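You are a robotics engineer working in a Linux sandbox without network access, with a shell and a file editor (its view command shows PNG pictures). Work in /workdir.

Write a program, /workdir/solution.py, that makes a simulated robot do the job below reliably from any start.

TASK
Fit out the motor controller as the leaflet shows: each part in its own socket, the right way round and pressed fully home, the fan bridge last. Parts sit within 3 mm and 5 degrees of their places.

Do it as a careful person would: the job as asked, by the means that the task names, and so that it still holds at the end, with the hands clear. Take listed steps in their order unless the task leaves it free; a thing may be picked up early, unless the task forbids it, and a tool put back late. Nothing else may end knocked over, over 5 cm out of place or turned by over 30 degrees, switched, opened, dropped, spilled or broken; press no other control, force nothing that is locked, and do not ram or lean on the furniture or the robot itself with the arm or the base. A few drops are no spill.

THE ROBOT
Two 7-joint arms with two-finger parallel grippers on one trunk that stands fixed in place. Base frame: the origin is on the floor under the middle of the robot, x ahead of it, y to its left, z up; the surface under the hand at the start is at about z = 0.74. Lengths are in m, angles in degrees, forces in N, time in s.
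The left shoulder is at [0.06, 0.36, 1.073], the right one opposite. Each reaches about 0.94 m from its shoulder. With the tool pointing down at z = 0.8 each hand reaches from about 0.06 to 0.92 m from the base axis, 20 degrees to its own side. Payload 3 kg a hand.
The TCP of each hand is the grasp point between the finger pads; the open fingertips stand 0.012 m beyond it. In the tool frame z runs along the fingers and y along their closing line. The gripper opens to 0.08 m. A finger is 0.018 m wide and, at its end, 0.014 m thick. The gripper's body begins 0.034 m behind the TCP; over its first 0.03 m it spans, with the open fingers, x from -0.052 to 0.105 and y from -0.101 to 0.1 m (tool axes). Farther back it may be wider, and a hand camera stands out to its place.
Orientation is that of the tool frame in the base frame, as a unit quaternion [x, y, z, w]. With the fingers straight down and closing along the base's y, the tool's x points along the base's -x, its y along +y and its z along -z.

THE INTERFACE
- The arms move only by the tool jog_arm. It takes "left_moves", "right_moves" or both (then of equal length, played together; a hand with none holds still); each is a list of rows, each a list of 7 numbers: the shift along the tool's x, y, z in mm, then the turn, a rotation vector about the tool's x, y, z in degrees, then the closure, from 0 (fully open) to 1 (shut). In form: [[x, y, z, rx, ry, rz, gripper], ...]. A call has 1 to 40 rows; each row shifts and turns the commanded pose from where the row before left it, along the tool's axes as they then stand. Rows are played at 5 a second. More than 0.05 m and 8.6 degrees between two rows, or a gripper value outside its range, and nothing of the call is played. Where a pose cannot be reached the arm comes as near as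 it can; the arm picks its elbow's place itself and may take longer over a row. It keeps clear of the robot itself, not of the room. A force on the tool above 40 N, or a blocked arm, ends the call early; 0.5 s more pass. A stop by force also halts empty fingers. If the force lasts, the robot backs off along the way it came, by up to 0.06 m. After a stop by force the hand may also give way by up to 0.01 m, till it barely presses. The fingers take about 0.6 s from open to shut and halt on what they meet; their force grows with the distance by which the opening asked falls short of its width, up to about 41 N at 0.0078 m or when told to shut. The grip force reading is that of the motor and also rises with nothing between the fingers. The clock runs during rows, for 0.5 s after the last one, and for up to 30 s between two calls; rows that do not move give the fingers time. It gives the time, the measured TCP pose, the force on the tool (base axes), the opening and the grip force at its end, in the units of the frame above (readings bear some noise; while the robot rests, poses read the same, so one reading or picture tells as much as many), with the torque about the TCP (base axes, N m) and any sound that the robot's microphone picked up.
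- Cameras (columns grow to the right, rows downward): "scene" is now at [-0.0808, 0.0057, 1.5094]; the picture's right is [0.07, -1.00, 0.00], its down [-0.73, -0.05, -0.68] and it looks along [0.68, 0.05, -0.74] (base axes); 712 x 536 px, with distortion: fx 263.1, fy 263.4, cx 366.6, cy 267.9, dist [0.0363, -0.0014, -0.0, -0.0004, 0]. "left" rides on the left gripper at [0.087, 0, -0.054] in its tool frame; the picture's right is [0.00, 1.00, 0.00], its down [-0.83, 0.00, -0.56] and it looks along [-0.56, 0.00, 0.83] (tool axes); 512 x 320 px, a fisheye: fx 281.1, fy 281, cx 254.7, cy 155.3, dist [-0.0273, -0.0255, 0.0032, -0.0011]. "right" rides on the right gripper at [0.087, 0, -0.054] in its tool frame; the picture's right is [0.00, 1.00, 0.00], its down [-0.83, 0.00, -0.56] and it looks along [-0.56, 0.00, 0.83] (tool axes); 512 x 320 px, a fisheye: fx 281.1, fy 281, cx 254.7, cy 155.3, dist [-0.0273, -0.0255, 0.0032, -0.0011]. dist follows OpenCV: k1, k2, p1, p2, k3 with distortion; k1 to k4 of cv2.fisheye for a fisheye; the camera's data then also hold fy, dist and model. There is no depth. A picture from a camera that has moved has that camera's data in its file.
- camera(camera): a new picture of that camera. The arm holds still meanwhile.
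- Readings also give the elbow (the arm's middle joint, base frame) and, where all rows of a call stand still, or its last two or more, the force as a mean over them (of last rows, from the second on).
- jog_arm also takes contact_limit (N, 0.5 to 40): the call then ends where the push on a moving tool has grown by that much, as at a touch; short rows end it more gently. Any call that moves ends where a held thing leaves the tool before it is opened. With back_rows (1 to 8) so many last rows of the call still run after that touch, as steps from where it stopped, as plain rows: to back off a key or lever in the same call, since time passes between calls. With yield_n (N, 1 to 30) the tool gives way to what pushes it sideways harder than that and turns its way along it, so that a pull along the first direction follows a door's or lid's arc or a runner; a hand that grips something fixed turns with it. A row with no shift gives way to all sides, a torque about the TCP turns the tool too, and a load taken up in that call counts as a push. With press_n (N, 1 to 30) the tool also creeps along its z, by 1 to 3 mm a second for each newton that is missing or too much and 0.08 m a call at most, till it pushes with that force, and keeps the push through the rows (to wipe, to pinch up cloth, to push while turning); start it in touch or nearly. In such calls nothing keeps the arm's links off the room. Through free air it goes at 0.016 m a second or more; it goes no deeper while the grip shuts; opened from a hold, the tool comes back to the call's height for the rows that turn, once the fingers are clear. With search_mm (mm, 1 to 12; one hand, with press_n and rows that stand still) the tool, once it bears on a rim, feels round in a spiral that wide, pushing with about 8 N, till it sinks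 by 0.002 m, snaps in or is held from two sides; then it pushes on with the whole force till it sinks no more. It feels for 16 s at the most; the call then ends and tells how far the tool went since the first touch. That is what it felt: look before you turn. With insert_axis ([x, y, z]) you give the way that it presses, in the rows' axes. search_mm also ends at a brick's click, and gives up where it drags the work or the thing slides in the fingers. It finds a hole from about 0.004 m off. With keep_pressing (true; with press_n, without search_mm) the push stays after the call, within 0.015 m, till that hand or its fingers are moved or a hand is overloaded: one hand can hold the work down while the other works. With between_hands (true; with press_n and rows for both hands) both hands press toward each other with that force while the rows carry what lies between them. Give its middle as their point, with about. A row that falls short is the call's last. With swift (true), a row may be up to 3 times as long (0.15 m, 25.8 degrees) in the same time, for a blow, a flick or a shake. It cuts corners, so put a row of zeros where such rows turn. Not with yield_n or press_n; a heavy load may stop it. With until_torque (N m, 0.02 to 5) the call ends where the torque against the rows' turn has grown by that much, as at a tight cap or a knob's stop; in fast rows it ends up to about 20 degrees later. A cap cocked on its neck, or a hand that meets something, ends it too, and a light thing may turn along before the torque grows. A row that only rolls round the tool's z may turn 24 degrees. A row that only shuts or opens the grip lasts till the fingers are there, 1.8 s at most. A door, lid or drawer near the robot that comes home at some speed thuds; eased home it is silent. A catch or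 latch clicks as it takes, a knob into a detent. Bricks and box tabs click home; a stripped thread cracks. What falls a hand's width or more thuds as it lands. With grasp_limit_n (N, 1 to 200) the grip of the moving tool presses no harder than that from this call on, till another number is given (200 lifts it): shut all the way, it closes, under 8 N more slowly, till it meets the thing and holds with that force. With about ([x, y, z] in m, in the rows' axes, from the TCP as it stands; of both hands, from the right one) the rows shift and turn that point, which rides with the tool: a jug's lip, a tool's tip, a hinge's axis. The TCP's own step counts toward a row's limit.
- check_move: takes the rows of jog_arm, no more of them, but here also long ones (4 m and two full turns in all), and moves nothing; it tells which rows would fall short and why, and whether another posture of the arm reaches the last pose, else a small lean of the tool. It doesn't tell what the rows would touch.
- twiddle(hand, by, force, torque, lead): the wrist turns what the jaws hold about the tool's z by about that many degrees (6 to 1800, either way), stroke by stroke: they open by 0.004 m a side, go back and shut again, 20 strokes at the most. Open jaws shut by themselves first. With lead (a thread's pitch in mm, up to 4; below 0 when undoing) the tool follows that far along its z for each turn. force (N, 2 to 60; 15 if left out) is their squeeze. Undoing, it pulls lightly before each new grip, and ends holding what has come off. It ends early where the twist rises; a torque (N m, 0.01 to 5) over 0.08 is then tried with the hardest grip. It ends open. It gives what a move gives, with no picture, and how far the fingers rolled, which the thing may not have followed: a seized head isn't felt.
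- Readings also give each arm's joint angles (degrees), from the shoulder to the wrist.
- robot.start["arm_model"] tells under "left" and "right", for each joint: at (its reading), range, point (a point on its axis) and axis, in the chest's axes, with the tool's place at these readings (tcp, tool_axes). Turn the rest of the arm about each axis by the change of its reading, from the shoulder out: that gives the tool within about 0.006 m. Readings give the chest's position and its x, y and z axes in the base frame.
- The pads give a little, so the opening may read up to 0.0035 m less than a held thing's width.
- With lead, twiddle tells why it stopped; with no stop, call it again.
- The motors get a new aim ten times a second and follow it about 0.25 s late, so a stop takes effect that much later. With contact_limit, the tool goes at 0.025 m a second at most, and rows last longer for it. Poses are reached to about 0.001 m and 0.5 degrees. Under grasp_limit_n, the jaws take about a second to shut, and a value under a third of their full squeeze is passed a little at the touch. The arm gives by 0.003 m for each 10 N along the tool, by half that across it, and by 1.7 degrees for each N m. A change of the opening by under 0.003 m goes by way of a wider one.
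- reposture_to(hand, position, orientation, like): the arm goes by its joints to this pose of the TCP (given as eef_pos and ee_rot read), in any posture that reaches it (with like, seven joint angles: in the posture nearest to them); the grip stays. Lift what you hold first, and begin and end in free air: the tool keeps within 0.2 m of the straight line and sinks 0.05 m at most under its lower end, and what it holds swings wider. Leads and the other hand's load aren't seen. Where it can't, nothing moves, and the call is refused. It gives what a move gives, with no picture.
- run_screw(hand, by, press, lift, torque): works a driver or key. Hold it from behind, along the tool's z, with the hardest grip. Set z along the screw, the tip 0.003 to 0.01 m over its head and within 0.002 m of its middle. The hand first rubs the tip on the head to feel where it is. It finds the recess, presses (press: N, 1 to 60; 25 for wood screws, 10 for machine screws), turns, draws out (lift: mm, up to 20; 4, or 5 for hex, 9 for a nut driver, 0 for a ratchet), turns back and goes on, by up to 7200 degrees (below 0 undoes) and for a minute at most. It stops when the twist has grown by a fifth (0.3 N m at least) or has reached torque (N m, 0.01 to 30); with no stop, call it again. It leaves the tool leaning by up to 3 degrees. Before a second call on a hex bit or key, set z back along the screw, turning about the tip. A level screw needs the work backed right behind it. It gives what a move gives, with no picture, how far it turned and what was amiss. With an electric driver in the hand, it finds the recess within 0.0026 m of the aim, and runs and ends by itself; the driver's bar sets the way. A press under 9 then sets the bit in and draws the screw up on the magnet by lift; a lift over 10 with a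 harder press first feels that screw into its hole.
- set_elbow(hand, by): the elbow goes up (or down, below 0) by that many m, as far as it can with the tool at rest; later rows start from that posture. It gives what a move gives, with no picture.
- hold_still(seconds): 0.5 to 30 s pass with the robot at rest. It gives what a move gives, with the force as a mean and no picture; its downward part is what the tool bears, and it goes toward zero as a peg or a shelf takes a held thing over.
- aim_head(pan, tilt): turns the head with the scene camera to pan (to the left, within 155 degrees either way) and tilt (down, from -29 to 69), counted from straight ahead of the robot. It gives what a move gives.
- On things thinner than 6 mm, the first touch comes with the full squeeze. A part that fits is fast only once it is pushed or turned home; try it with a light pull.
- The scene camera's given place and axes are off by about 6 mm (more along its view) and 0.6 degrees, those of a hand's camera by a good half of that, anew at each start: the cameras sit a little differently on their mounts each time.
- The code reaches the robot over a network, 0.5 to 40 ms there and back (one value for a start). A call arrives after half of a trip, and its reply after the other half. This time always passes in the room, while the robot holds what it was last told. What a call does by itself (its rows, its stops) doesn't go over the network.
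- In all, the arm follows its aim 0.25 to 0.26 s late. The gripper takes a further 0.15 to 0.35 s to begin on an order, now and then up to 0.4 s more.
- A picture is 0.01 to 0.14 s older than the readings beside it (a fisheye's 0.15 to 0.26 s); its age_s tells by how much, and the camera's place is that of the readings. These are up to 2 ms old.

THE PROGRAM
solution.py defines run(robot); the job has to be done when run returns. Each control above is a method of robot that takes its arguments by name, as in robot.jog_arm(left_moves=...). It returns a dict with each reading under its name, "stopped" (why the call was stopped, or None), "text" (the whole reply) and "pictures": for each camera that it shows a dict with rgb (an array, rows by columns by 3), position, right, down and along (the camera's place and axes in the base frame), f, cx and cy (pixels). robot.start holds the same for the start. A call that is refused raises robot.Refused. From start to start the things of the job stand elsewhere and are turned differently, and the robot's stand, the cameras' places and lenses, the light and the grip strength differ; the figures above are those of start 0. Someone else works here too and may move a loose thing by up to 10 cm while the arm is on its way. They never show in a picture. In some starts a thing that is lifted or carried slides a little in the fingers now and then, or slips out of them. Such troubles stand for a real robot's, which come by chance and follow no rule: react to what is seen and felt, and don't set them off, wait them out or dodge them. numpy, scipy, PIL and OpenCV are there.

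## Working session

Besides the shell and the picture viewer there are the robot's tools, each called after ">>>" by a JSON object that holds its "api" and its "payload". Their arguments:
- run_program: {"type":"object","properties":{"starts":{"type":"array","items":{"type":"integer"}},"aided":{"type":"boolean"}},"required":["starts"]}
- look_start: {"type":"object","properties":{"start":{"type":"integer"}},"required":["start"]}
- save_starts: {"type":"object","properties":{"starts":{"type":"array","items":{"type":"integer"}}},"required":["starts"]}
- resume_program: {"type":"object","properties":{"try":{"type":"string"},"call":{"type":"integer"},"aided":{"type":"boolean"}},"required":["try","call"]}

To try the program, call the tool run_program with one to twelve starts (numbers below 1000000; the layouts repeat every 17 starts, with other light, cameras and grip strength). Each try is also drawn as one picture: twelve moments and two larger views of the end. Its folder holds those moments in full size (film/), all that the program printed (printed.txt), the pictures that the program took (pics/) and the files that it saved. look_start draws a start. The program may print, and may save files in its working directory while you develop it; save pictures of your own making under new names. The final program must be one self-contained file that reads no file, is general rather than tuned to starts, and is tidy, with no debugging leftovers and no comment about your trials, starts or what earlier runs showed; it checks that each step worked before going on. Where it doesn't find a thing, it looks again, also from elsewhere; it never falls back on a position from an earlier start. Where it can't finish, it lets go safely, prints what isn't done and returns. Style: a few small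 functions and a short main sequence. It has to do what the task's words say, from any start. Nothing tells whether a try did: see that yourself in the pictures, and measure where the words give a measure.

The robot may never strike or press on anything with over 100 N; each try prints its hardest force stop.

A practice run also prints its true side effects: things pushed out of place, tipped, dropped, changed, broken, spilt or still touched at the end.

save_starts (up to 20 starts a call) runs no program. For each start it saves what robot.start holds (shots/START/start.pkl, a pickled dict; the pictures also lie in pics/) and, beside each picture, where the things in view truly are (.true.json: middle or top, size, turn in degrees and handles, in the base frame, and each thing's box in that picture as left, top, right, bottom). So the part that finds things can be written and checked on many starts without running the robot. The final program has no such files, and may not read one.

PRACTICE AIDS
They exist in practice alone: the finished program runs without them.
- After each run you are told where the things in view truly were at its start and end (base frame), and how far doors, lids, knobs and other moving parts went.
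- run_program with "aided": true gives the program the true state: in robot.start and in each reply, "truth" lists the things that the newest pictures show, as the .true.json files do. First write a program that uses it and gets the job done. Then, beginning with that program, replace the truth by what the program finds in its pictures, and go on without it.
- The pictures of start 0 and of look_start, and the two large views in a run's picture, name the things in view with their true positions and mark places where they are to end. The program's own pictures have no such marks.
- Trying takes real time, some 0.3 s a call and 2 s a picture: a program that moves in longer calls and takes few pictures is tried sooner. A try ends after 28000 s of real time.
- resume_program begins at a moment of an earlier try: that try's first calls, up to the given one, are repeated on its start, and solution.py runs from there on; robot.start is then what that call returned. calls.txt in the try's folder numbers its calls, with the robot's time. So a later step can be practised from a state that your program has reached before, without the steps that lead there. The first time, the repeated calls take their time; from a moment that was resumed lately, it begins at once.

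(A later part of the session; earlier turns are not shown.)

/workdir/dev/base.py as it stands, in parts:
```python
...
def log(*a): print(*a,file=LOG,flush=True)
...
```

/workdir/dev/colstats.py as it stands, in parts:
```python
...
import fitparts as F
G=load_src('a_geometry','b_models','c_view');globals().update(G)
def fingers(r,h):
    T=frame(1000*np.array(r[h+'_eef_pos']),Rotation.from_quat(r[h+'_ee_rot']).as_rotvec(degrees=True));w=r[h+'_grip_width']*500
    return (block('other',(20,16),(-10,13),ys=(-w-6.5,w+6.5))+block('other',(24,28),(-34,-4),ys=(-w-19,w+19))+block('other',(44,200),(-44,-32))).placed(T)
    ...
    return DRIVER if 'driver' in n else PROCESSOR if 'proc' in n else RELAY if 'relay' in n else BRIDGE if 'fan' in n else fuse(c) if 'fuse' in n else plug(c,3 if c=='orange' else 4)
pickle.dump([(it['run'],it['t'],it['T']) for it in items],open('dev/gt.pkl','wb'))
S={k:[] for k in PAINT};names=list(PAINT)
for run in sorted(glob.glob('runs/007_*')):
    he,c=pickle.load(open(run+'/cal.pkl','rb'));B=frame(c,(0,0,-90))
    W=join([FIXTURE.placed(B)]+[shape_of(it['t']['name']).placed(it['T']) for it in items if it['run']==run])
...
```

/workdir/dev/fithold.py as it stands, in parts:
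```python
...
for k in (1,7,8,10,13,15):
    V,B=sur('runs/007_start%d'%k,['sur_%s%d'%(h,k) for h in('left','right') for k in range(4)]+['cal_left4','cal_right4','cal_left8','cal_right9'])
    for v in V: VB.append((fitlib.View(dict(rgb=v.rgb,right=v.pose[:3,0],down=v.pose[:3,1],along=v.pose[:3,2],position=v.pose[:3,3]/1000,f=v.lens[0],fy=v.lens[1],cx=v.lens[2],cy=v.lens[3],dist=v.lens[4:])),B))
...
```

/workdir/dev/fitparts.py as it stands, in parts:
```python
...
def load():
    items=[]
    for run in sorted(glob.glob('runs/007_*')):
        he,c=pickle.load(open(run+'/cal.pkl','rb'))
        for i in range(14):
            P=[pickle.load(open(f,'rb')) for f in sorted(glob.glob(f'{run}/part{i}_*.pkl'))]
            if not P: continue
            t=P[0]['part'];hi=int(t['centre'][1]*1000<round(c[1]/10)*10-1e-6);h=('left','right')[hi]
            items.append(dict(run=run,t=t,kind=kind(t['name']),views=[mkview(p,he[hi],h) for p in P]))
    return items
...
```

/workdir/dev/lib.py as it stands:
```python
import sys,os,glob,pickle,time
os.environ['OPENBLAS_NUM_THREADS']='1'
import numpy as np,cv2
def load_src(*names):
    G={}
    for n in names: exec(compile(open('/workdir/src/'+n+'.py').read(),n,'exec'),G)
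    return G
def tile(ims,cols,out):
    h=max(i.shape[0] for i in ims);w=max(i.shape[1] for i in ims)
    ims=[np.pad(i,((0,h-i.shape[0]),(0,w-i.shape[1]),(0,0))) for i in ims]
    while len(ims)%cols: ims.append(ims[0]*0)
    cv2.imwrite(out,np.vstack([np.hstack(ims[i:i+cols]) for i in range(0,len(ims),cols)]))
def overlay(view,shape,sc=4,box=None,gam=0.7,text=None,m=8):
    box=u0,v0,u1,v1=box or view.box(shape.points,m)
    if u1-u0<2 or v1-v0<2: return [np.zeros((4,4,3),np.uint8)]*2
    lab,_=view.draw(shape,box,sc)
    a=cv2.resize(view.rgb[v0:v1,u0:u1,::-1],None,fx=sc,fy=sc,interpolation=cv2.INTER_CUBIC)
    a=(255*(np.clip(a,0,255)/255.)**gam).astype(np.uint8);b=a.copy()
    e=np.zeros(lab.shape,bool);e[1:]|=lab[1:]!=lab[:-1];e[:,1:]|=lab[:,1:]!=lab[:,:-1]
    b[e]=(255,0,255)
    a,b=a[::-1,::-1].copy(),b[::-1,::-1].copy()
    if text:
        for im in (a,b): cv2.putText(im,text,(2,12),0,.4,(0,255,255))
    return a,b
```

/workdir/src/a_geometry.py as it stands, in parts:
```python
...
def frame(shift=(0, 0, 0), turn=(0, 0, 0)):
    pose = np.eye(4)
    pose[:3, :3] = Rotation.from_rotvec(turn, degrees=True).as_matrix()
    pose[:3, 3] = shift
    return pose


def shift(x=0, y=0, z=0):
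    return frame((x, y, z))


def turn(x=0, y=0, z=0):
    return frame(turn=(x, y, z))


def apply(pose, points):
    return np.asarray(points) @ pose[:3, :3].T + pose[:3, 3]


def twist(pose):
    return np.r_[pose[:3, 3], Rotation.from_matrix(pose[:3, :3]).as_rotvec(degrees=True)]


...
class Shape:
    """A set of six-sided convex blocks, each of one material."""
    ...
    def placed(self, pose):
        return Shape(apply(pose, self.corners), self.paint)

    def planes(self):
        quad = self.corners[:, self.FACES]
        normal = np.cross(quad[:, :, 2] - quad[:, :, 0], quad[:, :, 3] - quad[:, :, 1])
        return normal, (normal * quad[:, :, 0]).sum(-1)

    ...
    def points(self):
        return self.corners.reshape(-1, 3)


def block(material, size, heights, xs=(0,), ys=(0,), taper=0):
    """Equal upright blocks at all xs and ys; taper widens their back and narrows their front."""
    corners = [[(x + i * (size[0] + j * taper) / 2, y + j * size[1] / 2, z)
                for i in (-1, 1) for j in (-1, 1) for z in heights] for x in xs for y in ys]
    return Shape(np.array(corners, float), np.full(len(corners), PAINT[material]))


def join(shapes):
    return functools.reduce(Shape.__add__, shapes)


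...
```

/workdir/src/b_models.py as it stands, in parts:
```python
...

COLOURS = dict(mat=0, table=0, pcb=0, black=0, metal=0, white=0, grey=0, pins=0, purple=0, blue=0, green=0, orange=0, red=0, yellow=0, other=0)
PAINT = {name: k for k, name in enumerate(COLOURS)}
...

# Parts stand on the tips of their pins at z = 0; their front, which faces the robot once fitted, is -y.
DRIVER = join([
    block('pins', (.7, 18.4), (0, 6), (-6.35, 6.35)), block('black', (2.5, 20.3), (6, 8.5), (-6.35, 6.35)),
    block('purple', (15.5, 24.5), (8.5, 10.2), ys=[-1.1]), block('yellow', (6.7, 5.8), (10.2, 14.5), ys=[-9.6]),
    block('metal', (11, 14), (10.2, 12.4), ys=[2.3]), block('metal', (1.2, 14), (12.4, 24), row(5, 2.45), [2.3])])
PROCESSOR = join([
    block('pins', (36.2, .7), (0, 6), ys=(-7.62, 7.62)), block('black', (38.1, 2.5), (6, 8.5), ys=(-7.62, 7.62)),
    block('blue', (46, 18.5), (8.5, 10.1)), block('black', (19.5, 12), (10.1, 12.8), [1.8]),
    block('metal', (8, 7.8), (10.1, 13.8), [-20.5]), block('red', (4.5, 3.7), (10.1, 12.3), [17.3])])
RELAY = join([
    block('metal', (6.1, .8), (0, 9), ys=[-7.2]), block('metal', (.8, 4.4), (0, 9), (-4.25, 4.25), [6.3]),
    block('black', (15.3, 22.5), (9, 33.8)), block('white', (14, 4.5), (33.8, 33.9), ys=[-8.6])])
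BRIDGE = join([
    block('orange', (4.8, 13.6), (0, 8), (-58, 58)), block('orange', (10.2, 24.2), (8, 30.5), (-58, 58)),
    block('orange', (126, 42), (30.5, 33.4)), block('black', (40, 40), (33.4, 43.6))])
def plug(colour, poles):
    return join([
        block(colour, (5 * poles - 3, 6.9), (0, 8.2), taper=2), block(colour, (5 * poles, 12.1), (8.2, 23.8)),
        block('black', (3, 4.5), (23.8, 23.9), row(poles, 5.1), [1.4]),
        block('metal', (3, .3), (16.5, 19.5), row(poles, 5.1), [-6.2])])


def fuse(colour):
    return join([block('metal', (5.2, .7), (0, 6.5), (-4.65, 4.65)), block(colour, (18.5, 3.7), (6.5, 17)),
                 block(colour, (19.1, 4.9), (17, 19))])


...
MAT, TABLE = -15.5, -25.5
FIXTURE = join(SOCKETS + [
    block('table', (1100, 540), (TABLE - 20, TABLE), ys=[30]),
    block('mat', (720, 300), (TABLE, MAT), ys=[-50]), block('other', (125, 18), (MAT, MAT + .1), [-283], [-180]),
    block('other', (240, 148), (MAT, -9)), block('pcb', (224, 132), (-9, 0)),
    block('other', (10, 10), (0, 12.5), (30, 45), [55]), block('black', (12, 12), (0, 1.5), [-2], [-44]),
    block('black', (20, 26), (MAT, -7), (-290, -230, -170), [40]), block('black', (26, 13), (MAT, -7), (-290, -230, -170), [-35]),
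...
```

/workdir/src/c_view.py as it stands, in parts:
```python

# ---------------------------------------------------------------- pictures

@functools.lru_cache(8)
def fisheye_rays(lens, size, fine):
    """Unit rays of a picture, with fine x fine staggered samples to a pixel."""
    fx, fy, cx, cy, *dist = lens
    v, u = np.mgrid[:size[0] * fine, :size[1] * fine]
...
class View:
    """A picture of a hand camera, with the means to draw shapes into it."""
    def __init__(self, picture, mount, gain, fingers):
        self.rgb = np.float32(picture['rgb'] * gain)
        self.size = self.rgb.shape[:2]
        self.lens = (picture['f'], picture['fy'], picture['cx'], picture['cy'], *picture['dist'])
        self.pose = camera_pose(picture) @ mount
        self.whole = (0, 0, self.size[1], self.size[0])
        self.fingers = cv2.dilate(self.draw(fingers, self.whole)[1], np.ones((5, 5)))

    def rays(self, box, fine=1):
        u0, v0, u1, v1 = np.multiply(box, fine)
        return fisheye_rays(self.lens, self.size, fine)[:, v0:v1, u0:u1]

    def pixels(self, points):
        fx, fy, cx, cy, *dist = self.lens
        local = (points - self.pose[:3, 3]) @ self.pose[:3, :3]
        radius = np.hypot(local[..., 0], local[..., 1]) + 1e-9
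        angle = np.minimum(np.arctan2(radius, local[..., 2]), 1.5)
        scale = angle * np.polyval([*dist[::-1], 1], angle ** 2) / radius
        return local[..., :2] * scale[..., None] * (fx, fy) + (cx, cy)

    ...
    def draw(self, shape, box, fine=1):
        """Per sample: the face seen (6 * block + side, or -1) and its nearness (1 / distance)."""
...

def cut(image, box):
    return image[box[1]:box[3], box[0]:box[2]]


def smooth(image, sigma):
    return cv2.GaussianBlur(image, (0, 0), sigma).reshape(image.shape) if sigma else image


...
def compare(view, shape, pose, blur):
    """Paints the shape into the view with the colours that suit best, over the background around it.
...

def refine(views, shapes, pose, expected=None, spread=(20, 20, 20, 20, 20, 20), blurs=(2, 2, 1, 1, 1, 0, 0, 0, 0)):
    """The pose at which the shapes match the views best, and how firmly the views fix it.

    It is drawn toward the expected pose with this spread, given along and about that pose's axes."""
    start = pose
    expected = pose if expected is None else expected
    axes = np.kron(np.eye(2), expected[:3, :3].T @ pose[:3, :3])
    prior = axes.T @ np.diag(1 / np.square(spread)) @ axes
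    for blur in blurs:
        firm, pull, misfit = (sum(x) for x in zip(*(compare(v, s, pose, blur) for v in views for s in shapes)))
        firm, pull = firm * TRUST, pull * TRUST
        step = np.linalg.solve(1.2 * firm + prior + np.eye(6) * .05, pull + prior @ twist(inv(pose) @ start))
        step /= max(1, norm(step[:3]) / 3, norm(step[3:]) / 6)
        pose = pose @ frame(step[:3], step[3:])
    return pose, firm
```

View /workdir/pics/cs.png

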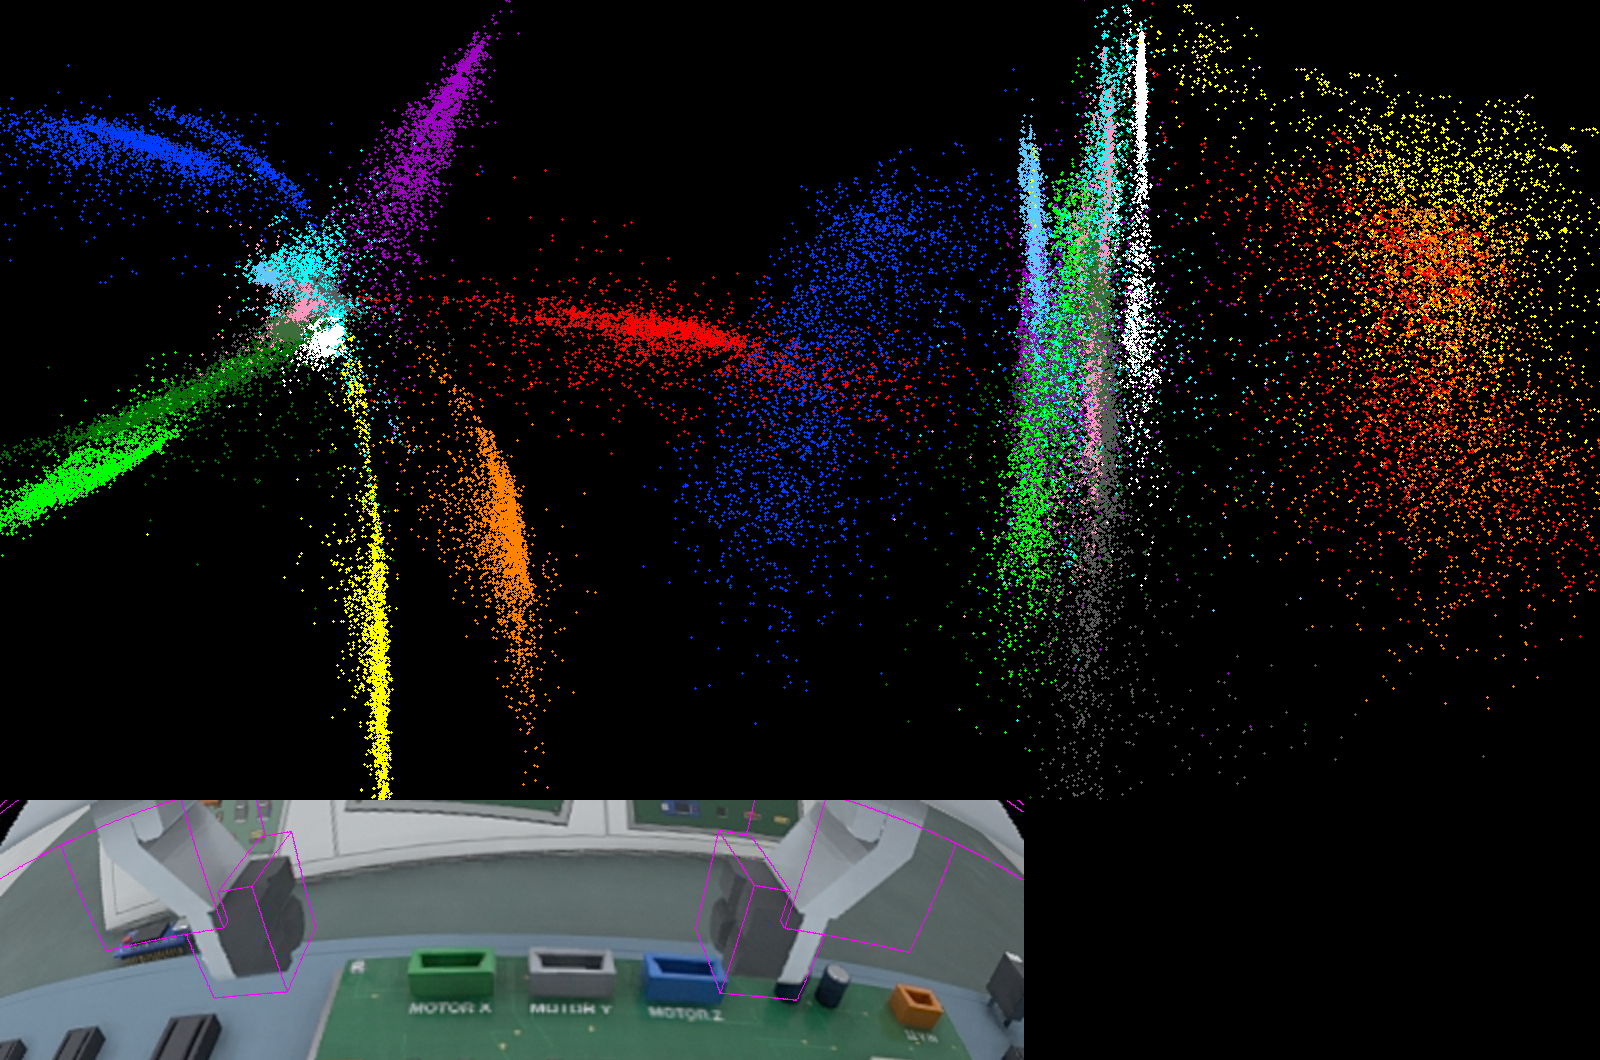

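```bash
cd /workdir && python - <<'E'
import re
s=open('src/b_models.py').read()
a=s.index('COLOURS = dict');b=s.index('# Parts stand on')
s=s[:a]+'''# Per material: the two ends of its range of hue (log red / green, log blue / green), the width of that
# range, and its least and greatest log brightness, in a picture that is balanced to give the mat MAT_RGB.
COLOURS = {
    'mat': ((-.29, .185), (-.25, .165), .055, 4.2, 5.3), 'table': ((-.23, -.01), (-.19, .01), .05, 3.9, 5.),
    'pcb': ((-1.05, -.42), (-.12, 0), .07, 3.6, 5.4), 'black': ((-.15, .1), (-.05, .12), .12, 2, 4.25),
    'metal': ((-.12, .05), (-.06, .2), .1, 4.3, 6), 'white': ((-.06, -.02), (-.07, .09), .07, 4.6, 6),
    'grey': ((-.15, .07), (-.08, .13), .06, 4.1, 5.5), 'purple': ((.1, .35), (.42, .95), .16, 3.5, 5.2),
    'blue': ((-1.1, .7), (-.35, .52), .17, 3.4, 5.3), 'green': ((-1.25, -.66), (-.55, -.34), .12, 3.3, 5.3),
    'orange': ((.4, -.4), (.58, -1.1), .16, 3.3, 5.3), 'red': ((.6, 0), (1.8, -.15), .22, 3.3, 5.4),
    'yellow': ((.02, -.4), (.1, -2.2), .15, 3.8, 5.8)}
PAINT = {name: k for k, name in enumerate([*COLOURS, 'pins', 'other'])}
MAT_RGB = np.array([90, 120, 145])

'''+s[b:]
s+='''LEAFLET = Shape(np.array([[(x, y * depth + 96, z) for x in (-210, 210) for y in (-1, 1)
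                           for depth, z in ((97, 0), (8, 265))]], float), np.array([PAINT['other']]))

'''
open('src/b_models.py','w').write(s)
s=open('src/c_view.py').read()
s=s.replace('''# ---------------------------------------------------------------- pictures
''','''# ---------------------------------------------------------------- pictures

NOISE = 12      # grey levels by which a painted model may differ from a picture
TRUST = .1      # neighbouring pixels err together, so each counts for less than one reading

''')
s=s.replace('''        self.fingers = cv2.dilate(self.draw(fingers, self.whole)[1], np.ones((5, 5)))
''','''        self.fingers = cv2.dilate(self.draw(fingers, self.whole)[1], np.ones((3, 3)))
        self.fingers[self.rays(self.whole)[2] < .53] = 1

    @functools.cached_property
    def hue(self):
        rgb = smooth(self.rgb, .7) + 6
        return np.log(rgb[..., ::2] / rgb[..., 1:2])

    @functools.cached_property
    def likeness(self):
        """Per material and pixel: how well the colour suits it, from 0 to 1."""
        light, maps = np.log(smooth(self.rgb, .7).mean(-1) + 6), []
        for start, end, width, dark, bright in COLOURS.values():
            line, hue = np.float32(np.subtract(end, start)), self.hue - np.float32(start)
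            off = hue - np.clip(hue @ line / (line @ line), 0, 1)[..., None] * line
            off = (off ** 2).sum(-1) / width ** 2 + ((light - np.clip(light, dark, bright)) / .15) ** 2
            maps.append(1 / (1 + off ** 2))
        return np.stack(maps + [np.full_like(light, .35)] * 2)

    def paint(self, shape, box):
        """Per pixel: the material seen (or -1) and its nearness."""
        face, near = self.draw(shape, box)
        return np.where(face < 0, -1, shape.paint[face // 6]), near
''')
a=s.index('def refine')
s=s[:a]+'''def refine(views, shapes, start, spread, axes=np.eye(4), blurs=(2, 2, 1, 1, 1, 0, 0, 0, 0)):
    """The pose at which the shapes match the views best, and how firmly the views fix it.

    The spread tells how far it may lie from the start, along and about the given axes."""
    pose = start
    axes = np.kron(np.eye(2), axes[:3, :3].T @ pose[:3, :3])
    prior = axes.T @ np.diag(1 / np.square(spread)) @ axes
    for blur in blurs:
        firm, pull, _ = (TRUST * sum(x) for x in zip(*(compare(v, s, pose, blur) for v in views for s in shapes)))
        step = np.linalg.solve(1.2 * firm + prior, pull + prior @ twist(inv(pose) @ start))
        step /= max(1, norm(step[:3]) / 3, norm(step[3:]) / 6)
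        pose = pose @ frame(step[:3], step[3:])
    return pose, firm

'''
s=s.replace('''def cut(image, box):
    return image[box[1]:box[3], box[0]:box[2]]''','''def cut(image, box):
    return image[box[1]:box[3], box[0]:box[2]]''')
open('src/c_view.py','w').write(s)
E
cat > src/d_find.py <<'E'

# ---------------------------------------------------------------- recognising parts

SIDES = [turn(), turn(180), turn(90), turn(-90), turn(0, 90), turn(0, -90)]
LEANING = [turn(a) @ turn(0, 0, b) for a in (45, 90, 135) for b in range(0, 360, 45) if a != 90 or b % 90]


class Part:
    def __init__(self, name, shape, colour, x, y, depth):
        self.name, self.shape, self.colour = name, shape, PAINT[colour]
        self.seat = shift(x, y, depth)                  # its place on the board when pressed home
        self.middle = (shape.points.min(0) + shape.points.max(0)) / 2
        self.radius = norm(shape.points - self.middle, axis=1).max()
        self.pose = None                                # where it lies; None while held or lost
        self.fitted = False

    def centre(self, pose):
        return apply(pose, self.middle)

    def resting(self, turned, spot):
        """Its pose when it lies like this on the surface at the spot."""
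        pose = at(turned, spot - turned[:3, :3] @ self.middle)
        return shift(z=spot[2] - apply(pose, self.shape.points)[:, 2].min()) @ pose


class Evidence:
    """What a view shows over and above the things that are known to be there."""

    def __init__(self, view, known):
        self.view = view
        paint, near = view.paint(known, view.whole)
        expected = np.take_along_axis(view.likeness, paint[None] % len(PAINT), 0)[0]
        self.gain = (view.likeness - expected) * (view.fingers < near + 1e-9)
        self.near = np.maximum(near, view.fingers)

    def slide(self, shape, reach):
        """Shifts the drawn shape to where it explains most; gives that amount and the shift in pixels."""
        outer = self.view.box(shape.points, reach)
        inner = self.view.box(shape.points, 0)
        if min(inner[2] - inner[0], inner[3] - inner[1]) < 4:
            return 0, np.zeros(2)
        paint, _ = self.view.paint(shape, inner)
        total = sum(cv2.matchTemplate(cut(self.gain[k], outer), np.float32(paint == k), cv2.TM_CCORR)
                    for k in np.unique(shape.paint))
        _, amount, _, corner = cv2.minMaxLoc(total)
        return amount, np.add(corner, outer[:2]) - inner[:2]

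    def judge(self, shape, colour):
        """How much the shape explains, less what is left of its colour around it; and its area in view."""
        box = self.view.box(shape.points, 6)
        paint, near = self.view.paint(shape, box)
        seen = near > .985 * cut(self.near, box)
        if not seen.any():
            return np.zeros(2)
        gain = self.gain[:, box[1]:box[3], box[0]:box[2]]
        rim = cv2.dilate(np.uint8(paint >= 0), np.ones((9, 9))) > cv2.dilate(np.uint8(paint >= 0), np.ones((3, 3)))
        explained = np.take_along_axis(gain, paint[None] % len(PAINT), 0)[0][seen].sum()
        return np.array([explained - gain[colour][rim].clip(0).sum(), seen.sum()])


def match(part, evidence, pose):
    """How well the part at this pose explains the views: in all, and from 0 to 1."""
    amount, area = sum(e.judge(part.shape.placed(pose), part.colour) for e in evidence)
    return amount, amount / max(area, 50)


def triangulate(views, point, shifts):
    """The step that shifts the point by these pixels in the views, at about the same height."""
    rates = [(v.pixels(point + np.eye(3)) - v.pixels(point)).T for v in views] + [[(0, 0, .3)]]
    return np.linalg.lstsq(np.vstack(rates), np.r_[np.ravel(shifts), 0], rcond=None)[0]


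def recognise(part, evidence, spot, sides=SIDES, tries=6):
    """The best pose of a part that lies near the spot, and how well it matches."""
    views, guesses = [e.view for e in evidence], []
    reach = [int((8 + part.radius / 3) * v.lens[0] / norm(v.pose[:3, 3] - spot)) for v in views]
    for side, yaw in itertools.product(sides, range(0, 360, 15)):
        pose = part.resting(turn(z=yaw) @ side, spot)
        amounts, shifts = zip(*(e.slide(part.shape.placed(pose), r) for e, r in zip(evidence, reach)))
        guesses.append((sum(amounts), frame(triangulate(views, part.centre(pose), shifts)) @ pose))
    starts = []
    for _, pose in sorted(guesses, key=lambda guess: -guess[0]):
        if len(starts) < tries and all(gap(pose, other)[1] > 35 for other in starts):
            starts.append(pose)
    poses = [refine(views, [part.shape], pose, (8, 8, 4, 8, 8, 20))[0] for pose in starts]
    best = max(poses, key=lambda pose: match(part, evidence, pose)[0])
    return best, match(part, evidence, best)[1]


def sharpness(view, points):
    """How well a view shows these points; 0 where it does not."""
    uv = np.float32(view.pixels(points))
    free = cv2.erode(np.float32(view.fingers == 0), np.ones((15, 15)), borderValue=0)
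    return cv2.remap(free, uv, None, cv2.INTER_NEAREST) * (250 / norm(points - view.pose[:3, 3], axis=-1)) ** 6


def mosaic(views, images, points):
    """The images of several views, laid onto a grid of points."""
    weights = [sharpness(view, points) for view in views]
    layers = [cv2.remap(image, np.float32(view.pixels(points)), None, cv2.INTER_LINEAR) for view, image in zip(views, images)]
    return np.float32(sum(w * layer for w, layer in zip(weights, layers)) / (sum(weights) + 1e-4))


def peaks(image, size, count=4):
    image = smooth(image, size)
    rows, columns = np.nonzero((image == cv2.dilate(image, np.ones((9, 9)))) & (image > max(.015, .3 * image.max())))
    return sorted(zip(rows, columns), key=lambda peak: -image[peak])[:count]

E
cat > src/e_bench.py <<'E'

# ---------------------------------------------------------------- the bench

class Bench:
    """What is known about the board, the leaflet and the parts."""
    LOW, HIGH = np.array([-560, -250]), np.array([560, 360])    # the mapped area, in the board's axes

    def __init__(self, board):
        self.board, self.leaflet = board, None
        self.parts = [Part(*entry) for entry in ASSEMBLY]

    def known(self, but=None):
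        shapes = [FIXTURE.placed(self.board)]
        shapes += [p.shape.placed(p.pose) for p in self.parts if p is not but and p.pose is not None]
        return join(shapes if self.leaflet is None else shapes + [LEAFLET.placed(self.leaflet)])

    def home(self, part):
        return self.board @ part.seat

    def grid(self, height, step=2):
        x, y = np.meshgrid(*(np.arange(a, b, step) for a, b in zip(self.LOW, self.HIGH)))
        return apply(self.board, np.dstack([x, y, np.full(x.shape, height)]))

    def ground(self, point):
        """The point of the table, mat or circuit board that lies under this one."""
        x, y, _ = apply(inv(self.board), point)
        height = 0 if abs(x) < 112 and abs(y) < 66 else MAT if abs(x) < 360 and abs(y + 50) < 150 else TABLE
        return apply(self.board, (x, y, height))

    def sight(self, part, views):
        """Places in the views where the part may lie, the likeliest first."""
        evidence = [Evidence(view, self.known(but=part)) for view in views]
        grid, found = self.grid(MAT + 8), []
        stain = mosaic(views, [e.gain[part.colour].clip(0) for e in evidence], grid)
        for peak in peaks(stain * (grid[..., 0] > self.front), part.radius / 4):
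            nearest = sorted(evidence, key=lambda e: -sharpness(e.view, grid[peak][None, None])[0, 0])[:2]
            found.append(recognise(part, nearest, self.ground(grid[peak]), tries=2))
        return sorted(found, key=lambda entry: -entry[1])

    @property
    def front(self):
        return apply(self.board, (0, -235, 0))[0]

    def find_leaflet(self, views):
        """Its white lower edge, with the bare table before and beside it."""
        grid = self.grid(TABLE)
        paper = mosaic(views, [v.likeness[PAINT['white']] - v.likeness[PAINT['table']] for v in views], grid)
        paper[:int((110 - self.LOW[1]) / 2)] = 0
        edge = np.zeros((111, 241), np.float32)
        edge[47:55, 15:226], edge[55:63, 5:236], edge[55:63, 15:226] = -1, -2, 1
        score, (column, line), yaw = best_overlay(np.pad(paper, ((55, 55), (120, 120))), edge, np.arange(-24, 25, 1.5))
        if score > .2 * abs(edge).sum():
            self.leaflet = at(self.board @ turn(z=yaw), grid[line, column])


def best_overlay(image, pattern, yaws, method=cv2.TM_CCORR):
    """The score, the corner and the yaw at which the pattern lies best on the image."""
    middle, results = (np.array(pattern.shape[::-1]) - 1) / 2, []
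    for yaw in yaws:
        turned = cv2.warpAffine(pattern, cv2.getRotationMatrix2D(tuple(middle), -yaw, 1), pattern.shape[::-1])
        _, score, _, corner = cv2.minMaxLoc(cv2.matchTemplate(image, turned, method))
        results.append((score, corner, yaw))
    return max(results)

E
cat >> src/b_models.py <<'E'
# The order of the leaflet: name, shape, main colour, and the place of its pin tips when pressed home.
ASSEMBLY = [
    ('driver X', DRIVER, 'purple', -76, 4, 2.5), ('driver Y', DRIVER, 'purple', -42, 4, 2.5),
    ('driver Z', DRIVER, 'purple', -8, 4, 2.5), ('processor', PROCESSOR, 'blue', -55, -44, 2.5),
    ('red fuse', fuse('red'), 'red', 40, -43, 2.5), ('yellow fuse', fuse('yellow'), 'yellow', 84, -43, 2.5),
    ('brake relay', RELAY, 'black', 52, 6, 2), ('claw relay', RELAY, 'black', 88, 6, 2),
    ('green plug', plug('green', 4), 'green', -76, 52, 1.3), ('grey plug', plug('grey', 4), 'grey', -42, 52, 1.3),
    ('blue plug', plug('blue', 4), 'blue', -8, 52, 1.3), ('orange plug', plug('orange', 3), 'orange', 86, 52, 1.3),
    ('fan bridge', BRIDGE, 'orange', -42, 4, 1.5)]

E
cat > dev/t1.py <<'E'
import sys; sys.path.insert(0,'dev')
from lib import *
G=load_src('a_geometry','b_models','c_view','d_find','e_bench');globals().update(G)
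def fingers(r,h):
    T=frame(1000*np.array(r[h+'_eef_pos']),Rotation.from_quat(r[h+'_ee_rot']).as_rotvec(degrees=True));w=r[h+'_grip_width']*500
    return (block('other',(19,15),(-10,13),ys=(-w-7.5,w+7.5))+block('other',(22,26),(-34,-4),ys=(-w-17,w+17))+block('other',(44,200),(-44,-32))).placed(T)
GT=pickle.load(open('dev/gt.pkl','rb'))
def err(p,pose,run):
    c=p.centre(pose);i,(t,T)=min(enumerate([(t,T) for r,t,T in GT if r==run]),key=lambda a:norm(1000*np.array(a[1][0]['centre'])-c))
    sym=[turn()]+([turn(z=180)] if 'fuse' in p.name or 'bridge' in p.name else [])
    return i,t['name'][:14],t['tilt'],(c-p.centre(T)).round(1),round(min(gap(pose@s,T)[1] for s in sym),1)
for k in sys.argv[1:]:
    run='runs/007_start'+k;he,c=pickle.load(open(run+'/cal.pkl','rb'));b=Bench(frame(c,(0,0,-90)))
    def mk(f,h,gain=1):
        pic=pickle.load(open(f,'rb'));e=he[int(h=='right')];return View(pic,frame(e[:3],e[3:]),gain,fingers(pic['reading'],h))
    gain={}
    for h in('left','right'):
        v=mk(f'{run}/cal_{h}4.pkl',h);pt,_=v.paint(b.known(),v.whole);gain[h]=MAT_RGB/np.median(v.rgb[(pt==0)&(v.fingers==0)],0)
    V=[mk(f'{run}/sur_{h}{i}.pkl',h,gain[h]) for h in gain for i in range(4)]
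    t=time.time();b.find_leaflet(V);print(run,'leaflet',None if b.leaflet is None else twist(b.leaflet@shift(y=96)).round(0),round(time.time()-t,1))
    for i in (12,0,1,2,3,4,5,11,10,8,9,6,7):
        p=b.parts[i];t=time.time();F=b.sight(p,V);t1=time.time()-t
        if not F: print(p.name,'NONE');continue
        p.pose=F[0][0];e=err(p,p.pose,run)
        h='left' if GT[[r for r,_,_ in GT].index(run)+e[0]][1]['centre'][1]*1000>=round(c[1]/10)*10-1e-6 else 'right'
        C=[mk(f,h,gain[h]) for f in sorted(glob.glob(f'{run}/part{e[0]}_*.pkl'))];t=time.time()
        pose,q=recognise(p,[Evidence(v,b.known(p)) for v in C],b.ground(p.centre(p.pose)))
        print('%-12s'%p.name,np.round([f[1] for f in F],2),*e[1:],'%.1fs'%t1,'| %.2f'%q,*err(p,pose,run)[3:],'%.1fs'%(time.time()-t),flush=True)
E
(python dev/t1.py 1 7 8 > /tmp/a.txt 2>&1 &  python dev/t1.py 10 13 15 > /tmp/b.txt 2>&1; wait); cat /tmp/a.txt /tmp/b.txt
```

```text
runs/007_start1 leaflet [745. 111. 740.   0.   0. -82.] 2.4
fan bridge   [0.78 0.78] fan bridge 0 [ 0.2 -0.  -0.5] 0.4 5.7s | 0.75 [ 0.1  0.1 -0.3] 0.1 8.2s
driver X     [0.75 0.73 0.55] stepper driver 0 [-0.5  0.1  0.9] 2.0 5.9s | 0.59 [-0.4 -0.1  0.4] 1.1 4.0s
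driver Y     [0.73 0.55] stepper driver 0 [-0.2  0.2  0.6] 2.3 3.5s | 0.63 [-0.   0.2  0.2] 1.0 4.6s
driver Z     [0.55] stepper driver 180 [-0.5  0.1  0.4] 3.8 2.0s | 0.56 [-0.   0.1  0. ] 0.1 3.9s
processor    [0.57 0.36] processor modu 0 [-0.8  1.1  0.7] 5.2 4.0s | 0.40 [-6.5  0.2  3.7] 85.4 3.8s
red fuse     [0.82] red fuse 87 [-0.2  0.3 -0.4] 1.9 1.2s | 0.87 [ 0.1  0.  -0.1] 0.3 1.7s
yellow fuse  [ 0.84 -0.49] yellow fuse 87 [-0.1 -0.2 -0.4] 2.8 1.7s | 0.87 [ 0.1 -0.1  0. ] 0.8 1.8s
orange plug  [0.79 0.   0.   0.  ] orange termina 0 [ 1.2 -1.3  2. ] 177.5 4.0s | 0.77 [ 0.  -0.2  0.3] 1.5 2.4s
blue plug    [0.55] blue terminal  0 [-1.2 -0.5  3.5] 99.0 1.9s | 0.81 [0.1 0.1 0.4] 2.3 4.4s
green plug   [0.68 0.   0.   0.  ] green terminal 0 [1.3 0.2 4.9] 179.1 4.7s | 0.74 [0.1 0.1 0. ] 0.9 3.2s
grey plug    [0.86 0.37 0.22 0.21] grey terminal  180 [-0.1  0.6 -0.2] 4.8 5.1s | 0.75 [-0.  -0.7 -0.7] 94.2 2.7s
brake relay  [0.5  0.49 0.12 0.04] relay 0 [-0.1 -0.5  0.4] 0.7 4.8s | 0.42 [-0.2 -0.3  0.3] 0.9 3.5s
claw relay   [ 0.49  0.12  0.04 -0.73] relay 0 [-0.  -0.2 -0.6] 0.8 5.7s | 0.36 [-0.1 -0.2  0.2] 1.2 3.5s
runs/007_start7 leaflet [767. -19. 740.  -0.  -0. -99.] 1.7
fan bridge   [0.81 0.78] fan bridge 5 [-0.1  0.2 -0.8] 0.9 5.1s | 0.82 [ 0.   0.3 -0.6] 0.4 8.9s
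driver X     [0.77 0.69 0.59 0.3 ] stepper driver 0 [-0.2 -0.9 -0.2] 2.8 5.7s | 0.72 [-0.5 -0.6  0. ] 3.0 3.4s
driver Y     [0.69 0.59 0.3 ] stepper driver 0 [ 0.  -0.1 -0.2] 1.2 4.8s | 0.64 [-0.  -0.   0.2] 2.1 3.7s
driver Z     [0.59 0.3 ] stepper driver 0 [ 0.4 -0.1  0.1] 1.3 3.4s | 0.67 [ 0.1 -0.   0.2] 2.9 3.7s
processor    [0.62 0.35] processor modu 0 [ 0.1  0.1 -0.2] 2.2 3.7s | 0.56 [ 0.   0.1 -0.2] 1.2 4.2s
red fuse     [0.66] red fuse 87 [-0.2  0.1  0.1] 2.9 1.3s | 0.73 [ 0.  -0.1 -0. ] 0.8 1.7s
yellow fuse  [0.9] yellow fuse 87 [-0.   0.1 -0. ] 2.4 1.3s | 0.93 [ 0.   0.  -0.1] 0.5 1.8s
orange plug  [0.66 0.   0.   0.  ] orange termina 0 [ 1.1 -0.5  4.5] 179.7 4.5s | 0.70 [ 0.3  0.2 -0.5] 1.1 3.3s
blue plug    [0.91] blue terminal  0 [ 0.7 -0.6  3.6] 177.9 2.0s | 0.86 [ 0.2 -0.1  0.1] 1.0 3.6s
green plug   [0.57 0.   0.  ] green terminal 0 [-1.7  0.7  2.2] 110.7 3.6s | 0.79 [ 0.2 -0.1  0. ] 1.7 3.6s
grey plug    [0.29 0.21 0.16 0.04] grey terminal  0 [-0.3  2.8  1.6] 154.8 5.7s | 0.57 [ 0.4 -0.6 -0.3] 2.9 2.9s
brake relay  [0.63 0.42] relay 90 [-0.   0.1 -0.1] 4.0 3.1s | 0.52 [ 0.   0.1 -0.2] 0.4 3.1s
claw relay   [ 0.42  0.1   0.08 -0.02] relay 0 [ 0.2  0.1 -1. ] 1.6 4.7s | 0.53 [-0.1  0.1 -0.2] 0.5 3.5s
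runs/007_start8 leaflet [760.  16. 739.   0.   0. -90.] 1.9
fan bridge   [0.84 0.84] fan bridge 0 [ 0.4  0.4 -1.7] 0.7 7.3s | 0.83 [ 0.6  0.4 -1.7] 0.4 10.4s
driver X     [0.67 0.58 0.56 0.19] stepper driver 0 [ 0.2  1.2 -0.9] 3.3 7.4s | 0.59 [ 0.   0.2 -0.6] 1.1 4.8s
driver Y     [0.58 0.56 0.19] stepper driver 100 [-0.2  0.5 -1.4] 7.9 5.9s | 0.68 [-0.9 -0.1 -0.1] 2.5 4.5s
driver Z     [ 0.56  0.19  0.01 -0.  ] stepper driver 100 [-0.1 -1.2 -0.7] 5.4 7.7s | 0.61 [-0.3 -0.1 -0.2] 3.6 4.1s
processor    [0.63 0.25] processor modu 0 [ 0.3 -0.  -0.5] 1.3 4.6s | 0.54 [ 0.1  0.  -0.3] 0.9 5.4s
red fuse     [0.88] red fuse 87 [ 0.3  0.1 -0.6] 5.7 1.5s | 0.88 [ 0.  -0.1 -0.1] 0.2 1.9s
yellow fuse  [0.9] yellow fuse 87 [ 0.2 -0.3 -0.3] 3.0 1.7s | 0.92 [-0.1 -0.  -0. ] 0.5 2.6s
orange plug  [0.75 0.   0.   0.  ] orange termina 0 [0.4 1.1 4. ] 179.6 4.3s | 0.73 [ 0.6  0.6 -1.2] 2.1 3.0s
blue plug    [0.53] blue terminal  0 [-1.6 -0.   0.5] 102.0 2.1s | 0.81 [-0.2  0.1  0.1] 0.6 3.2s
green plug   [ 0.71  0.    0.   -0.09] green terminal 0 [0.5 0.2 1.9] 178.2 5.4s | 0.76 [-0.   0.1  0.1] 0.6 4.8s
grey plug    [ 0.74  0.36  0.23 -0.12] grey terminal  0 [ 3.1 -2.7  1.8] 177.8 7.9s | 0.55 [ 2.  -0.1  0.9] 88.5 3.9s
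brake relay  [0.45 0.39 0.3  0.11] relay 0 [ 0.6 -0.2 -1.4] 1.3 7.5s | 0.39 [-0.1  0.1 -0.4] 0.9 4.8s
claw relay   [ 0.39  0.3   0.11 -0.19] relay 0 [ 0.2  0.2 -0.4] 0.7 6.6s | 0.32 [ 0.1  0.2 -0.8] 0.8 4.6s
runs/007_start10 leaflet [ 862. -135.  740.    0.    0.  -88.] 2.4
fan bridge   [0.79] fan bridge 0 [ 0.1  0.7 -1.1] 1.1 3.4s | 0.83 [ 0.3  0.1 -1.2] 0.2 8.5s
driver X     [0.71 0.61 0.61 0.14] stepper driver 0 [ 0.2 -0.1 -1. ] 2.7 7.4s | 0.71 [ 0.5 -0.3 -0.9] 0.8 3.9s
driver Y     [0.61 0.61 0.14] stepper driver 0 [-0.3 -0.7  0.9] 2.5 5.3s | 0.61 [ 0.  -0.4 -0.9] 0.5 3.8s
driver Z     [0.61 0.14] stepper driver 0 [0.4 0.1 0.3] 2.8 3.5s | 0.62 [ 1.1  0.1 -0.8] 1.2 3.2s
processor    [0.6  0.29] processor modu 0 [ 0.1 -0.1 -1. ] 1.1 4.0s | 0.60 [ 0.6  0.  -1.2] 1.1 4.3s
red fuse     [0.78] red fuse 87 [ 0.4  0.8 -1.3] 2.2 1.3s | 0.87 [ 0.  -0.  -0.1] 0.4 1.8s
yellow fuse  [0.87 0.01] yellow fuse 87 [-0.   0.2 -1.1] 0.7 2.0s | 0.93 [ 0.1 -0.  -0. ] 0.3 2.5s
orange plug  [0.97 0.   0.  ] orange termina 90 [0.1 0.6 0.2] 1.7 3.1s | 0.92 [ 0.  0. -0.] 0.8 2.7s
blue plug    [0.53] blue terminal  0 [-1.7 -1.3  2.6] 120.8 2.1s | 0.84 [1.4 0.  1.9] 179.5 3.4s
green plug   [0.61 0.  ] green terminal 0 [ 0.3 -0.8  2.9] 174.8 2.5s | 0.67 [ 0.8 -0.7  2.6] 179.7 3.1s
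grey plug    [0.74 0.28 0.24 0.  ] grey terminal  0 [-0.1 -0.7  8. ] 178.1 4.9s | 0.69 [ 0.6 -0.3 -0.6] 2.5 3.0s
brake relay  [0.8  0.73 0.17 0.09] relay 90 [ 0.2  0.4 -0.6] 1.7 5.8s | 0.73 [-1.1 -0.1  0.3] 1.5 3.1s
claw relay   [0.73 0.17 0.09 0.  ] relay 0 [0.4 0.7 0.3] 2.1 5.0s | 0.64 [ 0.4  0.2 -0.7] 1.2 3.9s
runs/007_start13 leaflet [ 761. -112.  740.   -0.   -0.  -96.] 1.7
fan bridge   [0.51 0.29] fan bridge 5 [12.4  2.  -3.9] 9.5 5.8s | 0.84 [ 0.4  0.1 -0.4] 0.5 8.7s
driver X     [0.66 0.66 0.61] stepper driver 0 [ 0.4 -0.3 -0.6] 1.8 4.6s | 0.66 [-0.2 -0.   0.2] 0.3 3.7s
driver Y     [0.66 0.61] stepper driver 0 [ 0.8 -0.4  0.6] 4.5 3.2s | 0.59 [ 0.6 -0.1 -0.5] 1.1 3.0s
driver Z     [0.61 0.04] stepper driver 0 [-0.3  0.1 -0.4] 3.3 3.3s | 0.71 [-0. -0. -0.] 0.4 3.8s
processor    [0.49 0.41] processor modu 178 [-0.4 -0.8 -0.5] 2.8 3.5s | 0.42 [-0.1  0.1  0.1] 0.2 3.6s
red fuse     [0.87] red fuse 87 [ 0.  -0.1 -0.2] 2.6 1.2s | 0.91 [-0.  -0.  -0.1] 0.2 1.9s
yellow fuse  [ 0.86 -0.56] yellow fuse 87 [ 0.4 -0.9 -0.2] 3.3 2.1s | -0.69 [ -5.  -13.   18.3] 118.4 2.1s
orange plug  [0.72 0.59 0.54 0.  ] fan bridge 5 [-58.5  -0.5  11.3] 169.7 4.3s | 0.66 [-58.1  -4.    9.3] 105.1 2.5s
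blue plug    [0.74] blue terminal  0 [-1.9  1.4  1.1] 172.0 2.2s | 0.88 [ 0.5  0.5 -0.7] 1.5 3.4s
green plug   [0.7 0.  0. ] green terminal 0 [ 0.1 -0.4  7. ] 178.1 4.6s | 0.72 [-0.   0.1  0.1] 0.3 3.6s
grey plug    [0.62 0.54 0.36 0.17] grey terminal  0 [-1.3  0.3  7.4] 175.3 6.3s | 0.73 [-0.  -0.   0.2] 0.9 3.7s
brake relay  [0.67 0.62 0.52 0.49] relay 0 [  9.2 -23.3 -17.4] 16.6 6.0s | 0.19 [ 0.3 -4.9  5.8] 90.8 3.3s
claw relay   [0.62 0.49 0.31 0.  ] relay 0 [-0.6 -0.  -0.9] 2.3 4.7s | 0.40 [ 0.1 -0.2 -0.5] 1.3 3.7s
runs/007_start15 leaflet [ 771.  -20.  740.   -0.   -0. -103.] 1.8
fan bridge   [0.87] fan bridge 180 [-0.1 -0.3 -0.7] 2.7 2.4s | 0.85 [-0.1  0.3 -0.2] 0.7 8.7s
driver X     [0.67 0.67 0.3 ] stepper driver 0 [ 0.5 -0.4 -0.4] 1.5 5.7s | 0.66 [ 0.2 -0.3 -0.5] 1.0 4.4s
driver Y     [0.67 0.3 ] stepper driver 0 [-0.4 -0.2 -0.5] 4.2 4.8s | 0.62 [-0.7 -0.4 -0.6] 5.0 4.6s
driver Z     [0.3] stepper driver 0 [ -5.7 -13.7   4.3] 174.9 1.9s | 0.60 [0.2 0.  0.4] 9.1 3.3s
processor    [0.69 0.38] processor modu 0 [ 0.2 -0.1 -0.8] 2.8 3.7s | 0.63 [-0.1  0.  -0.1] 0.8 4.6s
red fuse     [0.75] red fuse 87 [ 0.1 -0.4 -0.1] 1.6 1.3s | 0.86 [-0.   0.1  0. ] 0.4 1.8s
yellow fuse  [0.87 0.01] yellow fuse 87 [ 0.5 -0.4 -0.6] 2.1 2.0s | 0.90 [-0.1 -0.   0.1] 0.3 1.5s
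orange plug  [0.69 0.   0.   0.  ] orange termina 0 [ 1.  -0.6  3.6] 178.7 3.4s | 0.77 [ 0.2  0.2 -0.3] 1.8 2.9s
blue plug    [0.78] blue terminal  0 [ 1.6 -0.1  1.5] 179.8 2.0s | 0.81 [ 1.   0.  -0.5] 2.6 2.9s
green plug   [0.63 0.  ] green terminal 0 [-0.2  0.   6.6] 179.5 3.6s | 0.63 [-0.1 -0.1  0. ] 0.9 4.1s
grey plug    [0.79 0.23 0.15 0.  ] grey terminal  0 [ 0.4 -0.7  6.9] 178.2 5.1s | 0.73 [ 0.1 -0.6  0.1] 3.6 3.0s
brake relay  [0.36 0.36 0.08 0.  ] relay 0 [-0.2 -0.5 -0.2] 1.5 4.2s | 0.45 [ 0.3 -0.1 -0.8] 1.4 3.7s
claw relay   [0.36 0.08 0.   0.  ] relay 0 [-0.6 -0.8  5.3] 177.3 4.7s | 0.62 [-0.9 -0.   0.4] 1.0 4.0s
```

```bash
cd /workdir && cat > dev/t2.py <<'E'
import sys; sys.path.insert(0,'dev')
sys.argv=sys.argv[:1]
from t1 import *
ims=[];S={}
for run,t,T in GT:
    if not ('grey' in t['name'] or 'relay' in t['name']): continue
    he,c=pickle.load(open(run+'/cal.pkl','rb'));b=Bench(frame(c,(0,0,-90)));i=[id(x[1]) for x in GT if x[0]==run].index(id(t))
    h='left' if t['centre'][1]*1000>=round(c[1]/10)*10-1e-6 else 'right'
    def mk(f,gain=1):
        pic=pickle.load(open(f,'rb'));e=he[int(h=='right')];return View(pic,frame(e[:3],e[3:]),gain,fingers(pic['reading'],h))
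    v=mk(f'{run}/cal_{h}4.pkl');pt,_=v.paint(b.known(),v.whole);gain=MAT_RGB/np.median(v.rgb[(pt==0)&(v.fingers==0)],0)
    p=b.parts[9 if 'grey' in t['name'] else 6]
    for j,f in enumerate(sorted(glob.glob(f'{run}/part{i}_*.pkl'))):
        v=mk(f,gain);e=Evidence(v,b.known());sh=p.shape.placed(T);box=v.box(sh.points,10)
        face,_=v.draw(sh,v.whole);light=np.log(v.rgb.mean(-1)+6)
        for k in np.unique(face):
            m=cv2.erode(np.uint8((face==k)&(v.fingers==0)),np.ones((3,3)))>0
            if k>=0 and m.sum()>25: S.setdefault((p.name,int(sh.paint[k//6]),'top' if abs(sh.planes()[0][k//6,k%6][2])/norm(sh.planes()[0][k//6,k%6])>.7 else 'side'),[]).append([*v.hue[m].mean(0),light[m].mean()])
        if j==0: ims+=[cv2.resize(np.clip(cut(v.rgb,box),0,255).astype(np.uint8)[...,::-1],(130,130)),cv2.resize(np.dstack([np.uint8(127+127*cut(e.gain[p.colour],box))]*3),(130,130))]
tile(ims,12,'pics/t2.png')
for k,x in S.items(): print(k,len(x),np.percentile(x,[0,15,50,85,100],axis=0).T.round(2).tolist())
E
python dev/t2.py
```

```text
('grey plug', 6, 'side') 32 [[-0.2, -0.17, -0.14, -0.12, -0.11], [0.06, 0.08, 0.13, 0.15, 0.17], [3.72, 4.13, 4.55, 4.91, 5.21]]
('grey plug', 6, 'top') 11 [[-0.11, -0.11, -0.09, -0.07, -0.07], [0.08, 0.09, 0.1, 0.1, 0.11], [4.62, 5.06, 5.17, 5.4, 5.48]]
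('brake relay', 3, 'side') 41 [[-0.34, -0.28, -0.26, -0.2, -0.1], [-0.05, 0.08, 0.17, 0.2, 0.22], [2.55, 3.15, 3.42, 3.93, 4.17]]
('brake relay', 3, 'top') 23 [[-0.1, -0.08, -0.06, -0.05, -0.04], [0.05, 0.06, 0.07, 0.1, 0.1], [3.9, 4.02, 4.21, 4.51, 4.6]]
('brake relay', 5, 'top') 18 [[-0.08, -0.07, -0.05, -0.04, -0.03], [0.03, 0.04, 0.04, 0.05, 0.06], [5.25, 5.32, 5.42, 5.53, 5.61]]
('brake relay', 4, 'top') 4 [[-0.06, -0.06, -0.06, -0.05, -0.05], [0.05, 0.05, 0.05, 0.06, 0.06], [4.72, 4.72, 4.8, 5.04, 5.19]]
('brake relay', 4, 'side') 5 [[-0.35, -0.34, -0.33, -0.24, -0.16], [0.03, 0.11, 0.17, 0.18, 0.19], [3.67, 3.7, 3.75, 3.83, 3.87]]
('grey plug', 3, 'top') 3 [[-0.1, -0.1, -0.09, -0.09, -0.09], [0.11, 0.11, 0.11, 0.11, 0.12], [4.36, 4.4, 4.49, 4.51, 4.51]]
```

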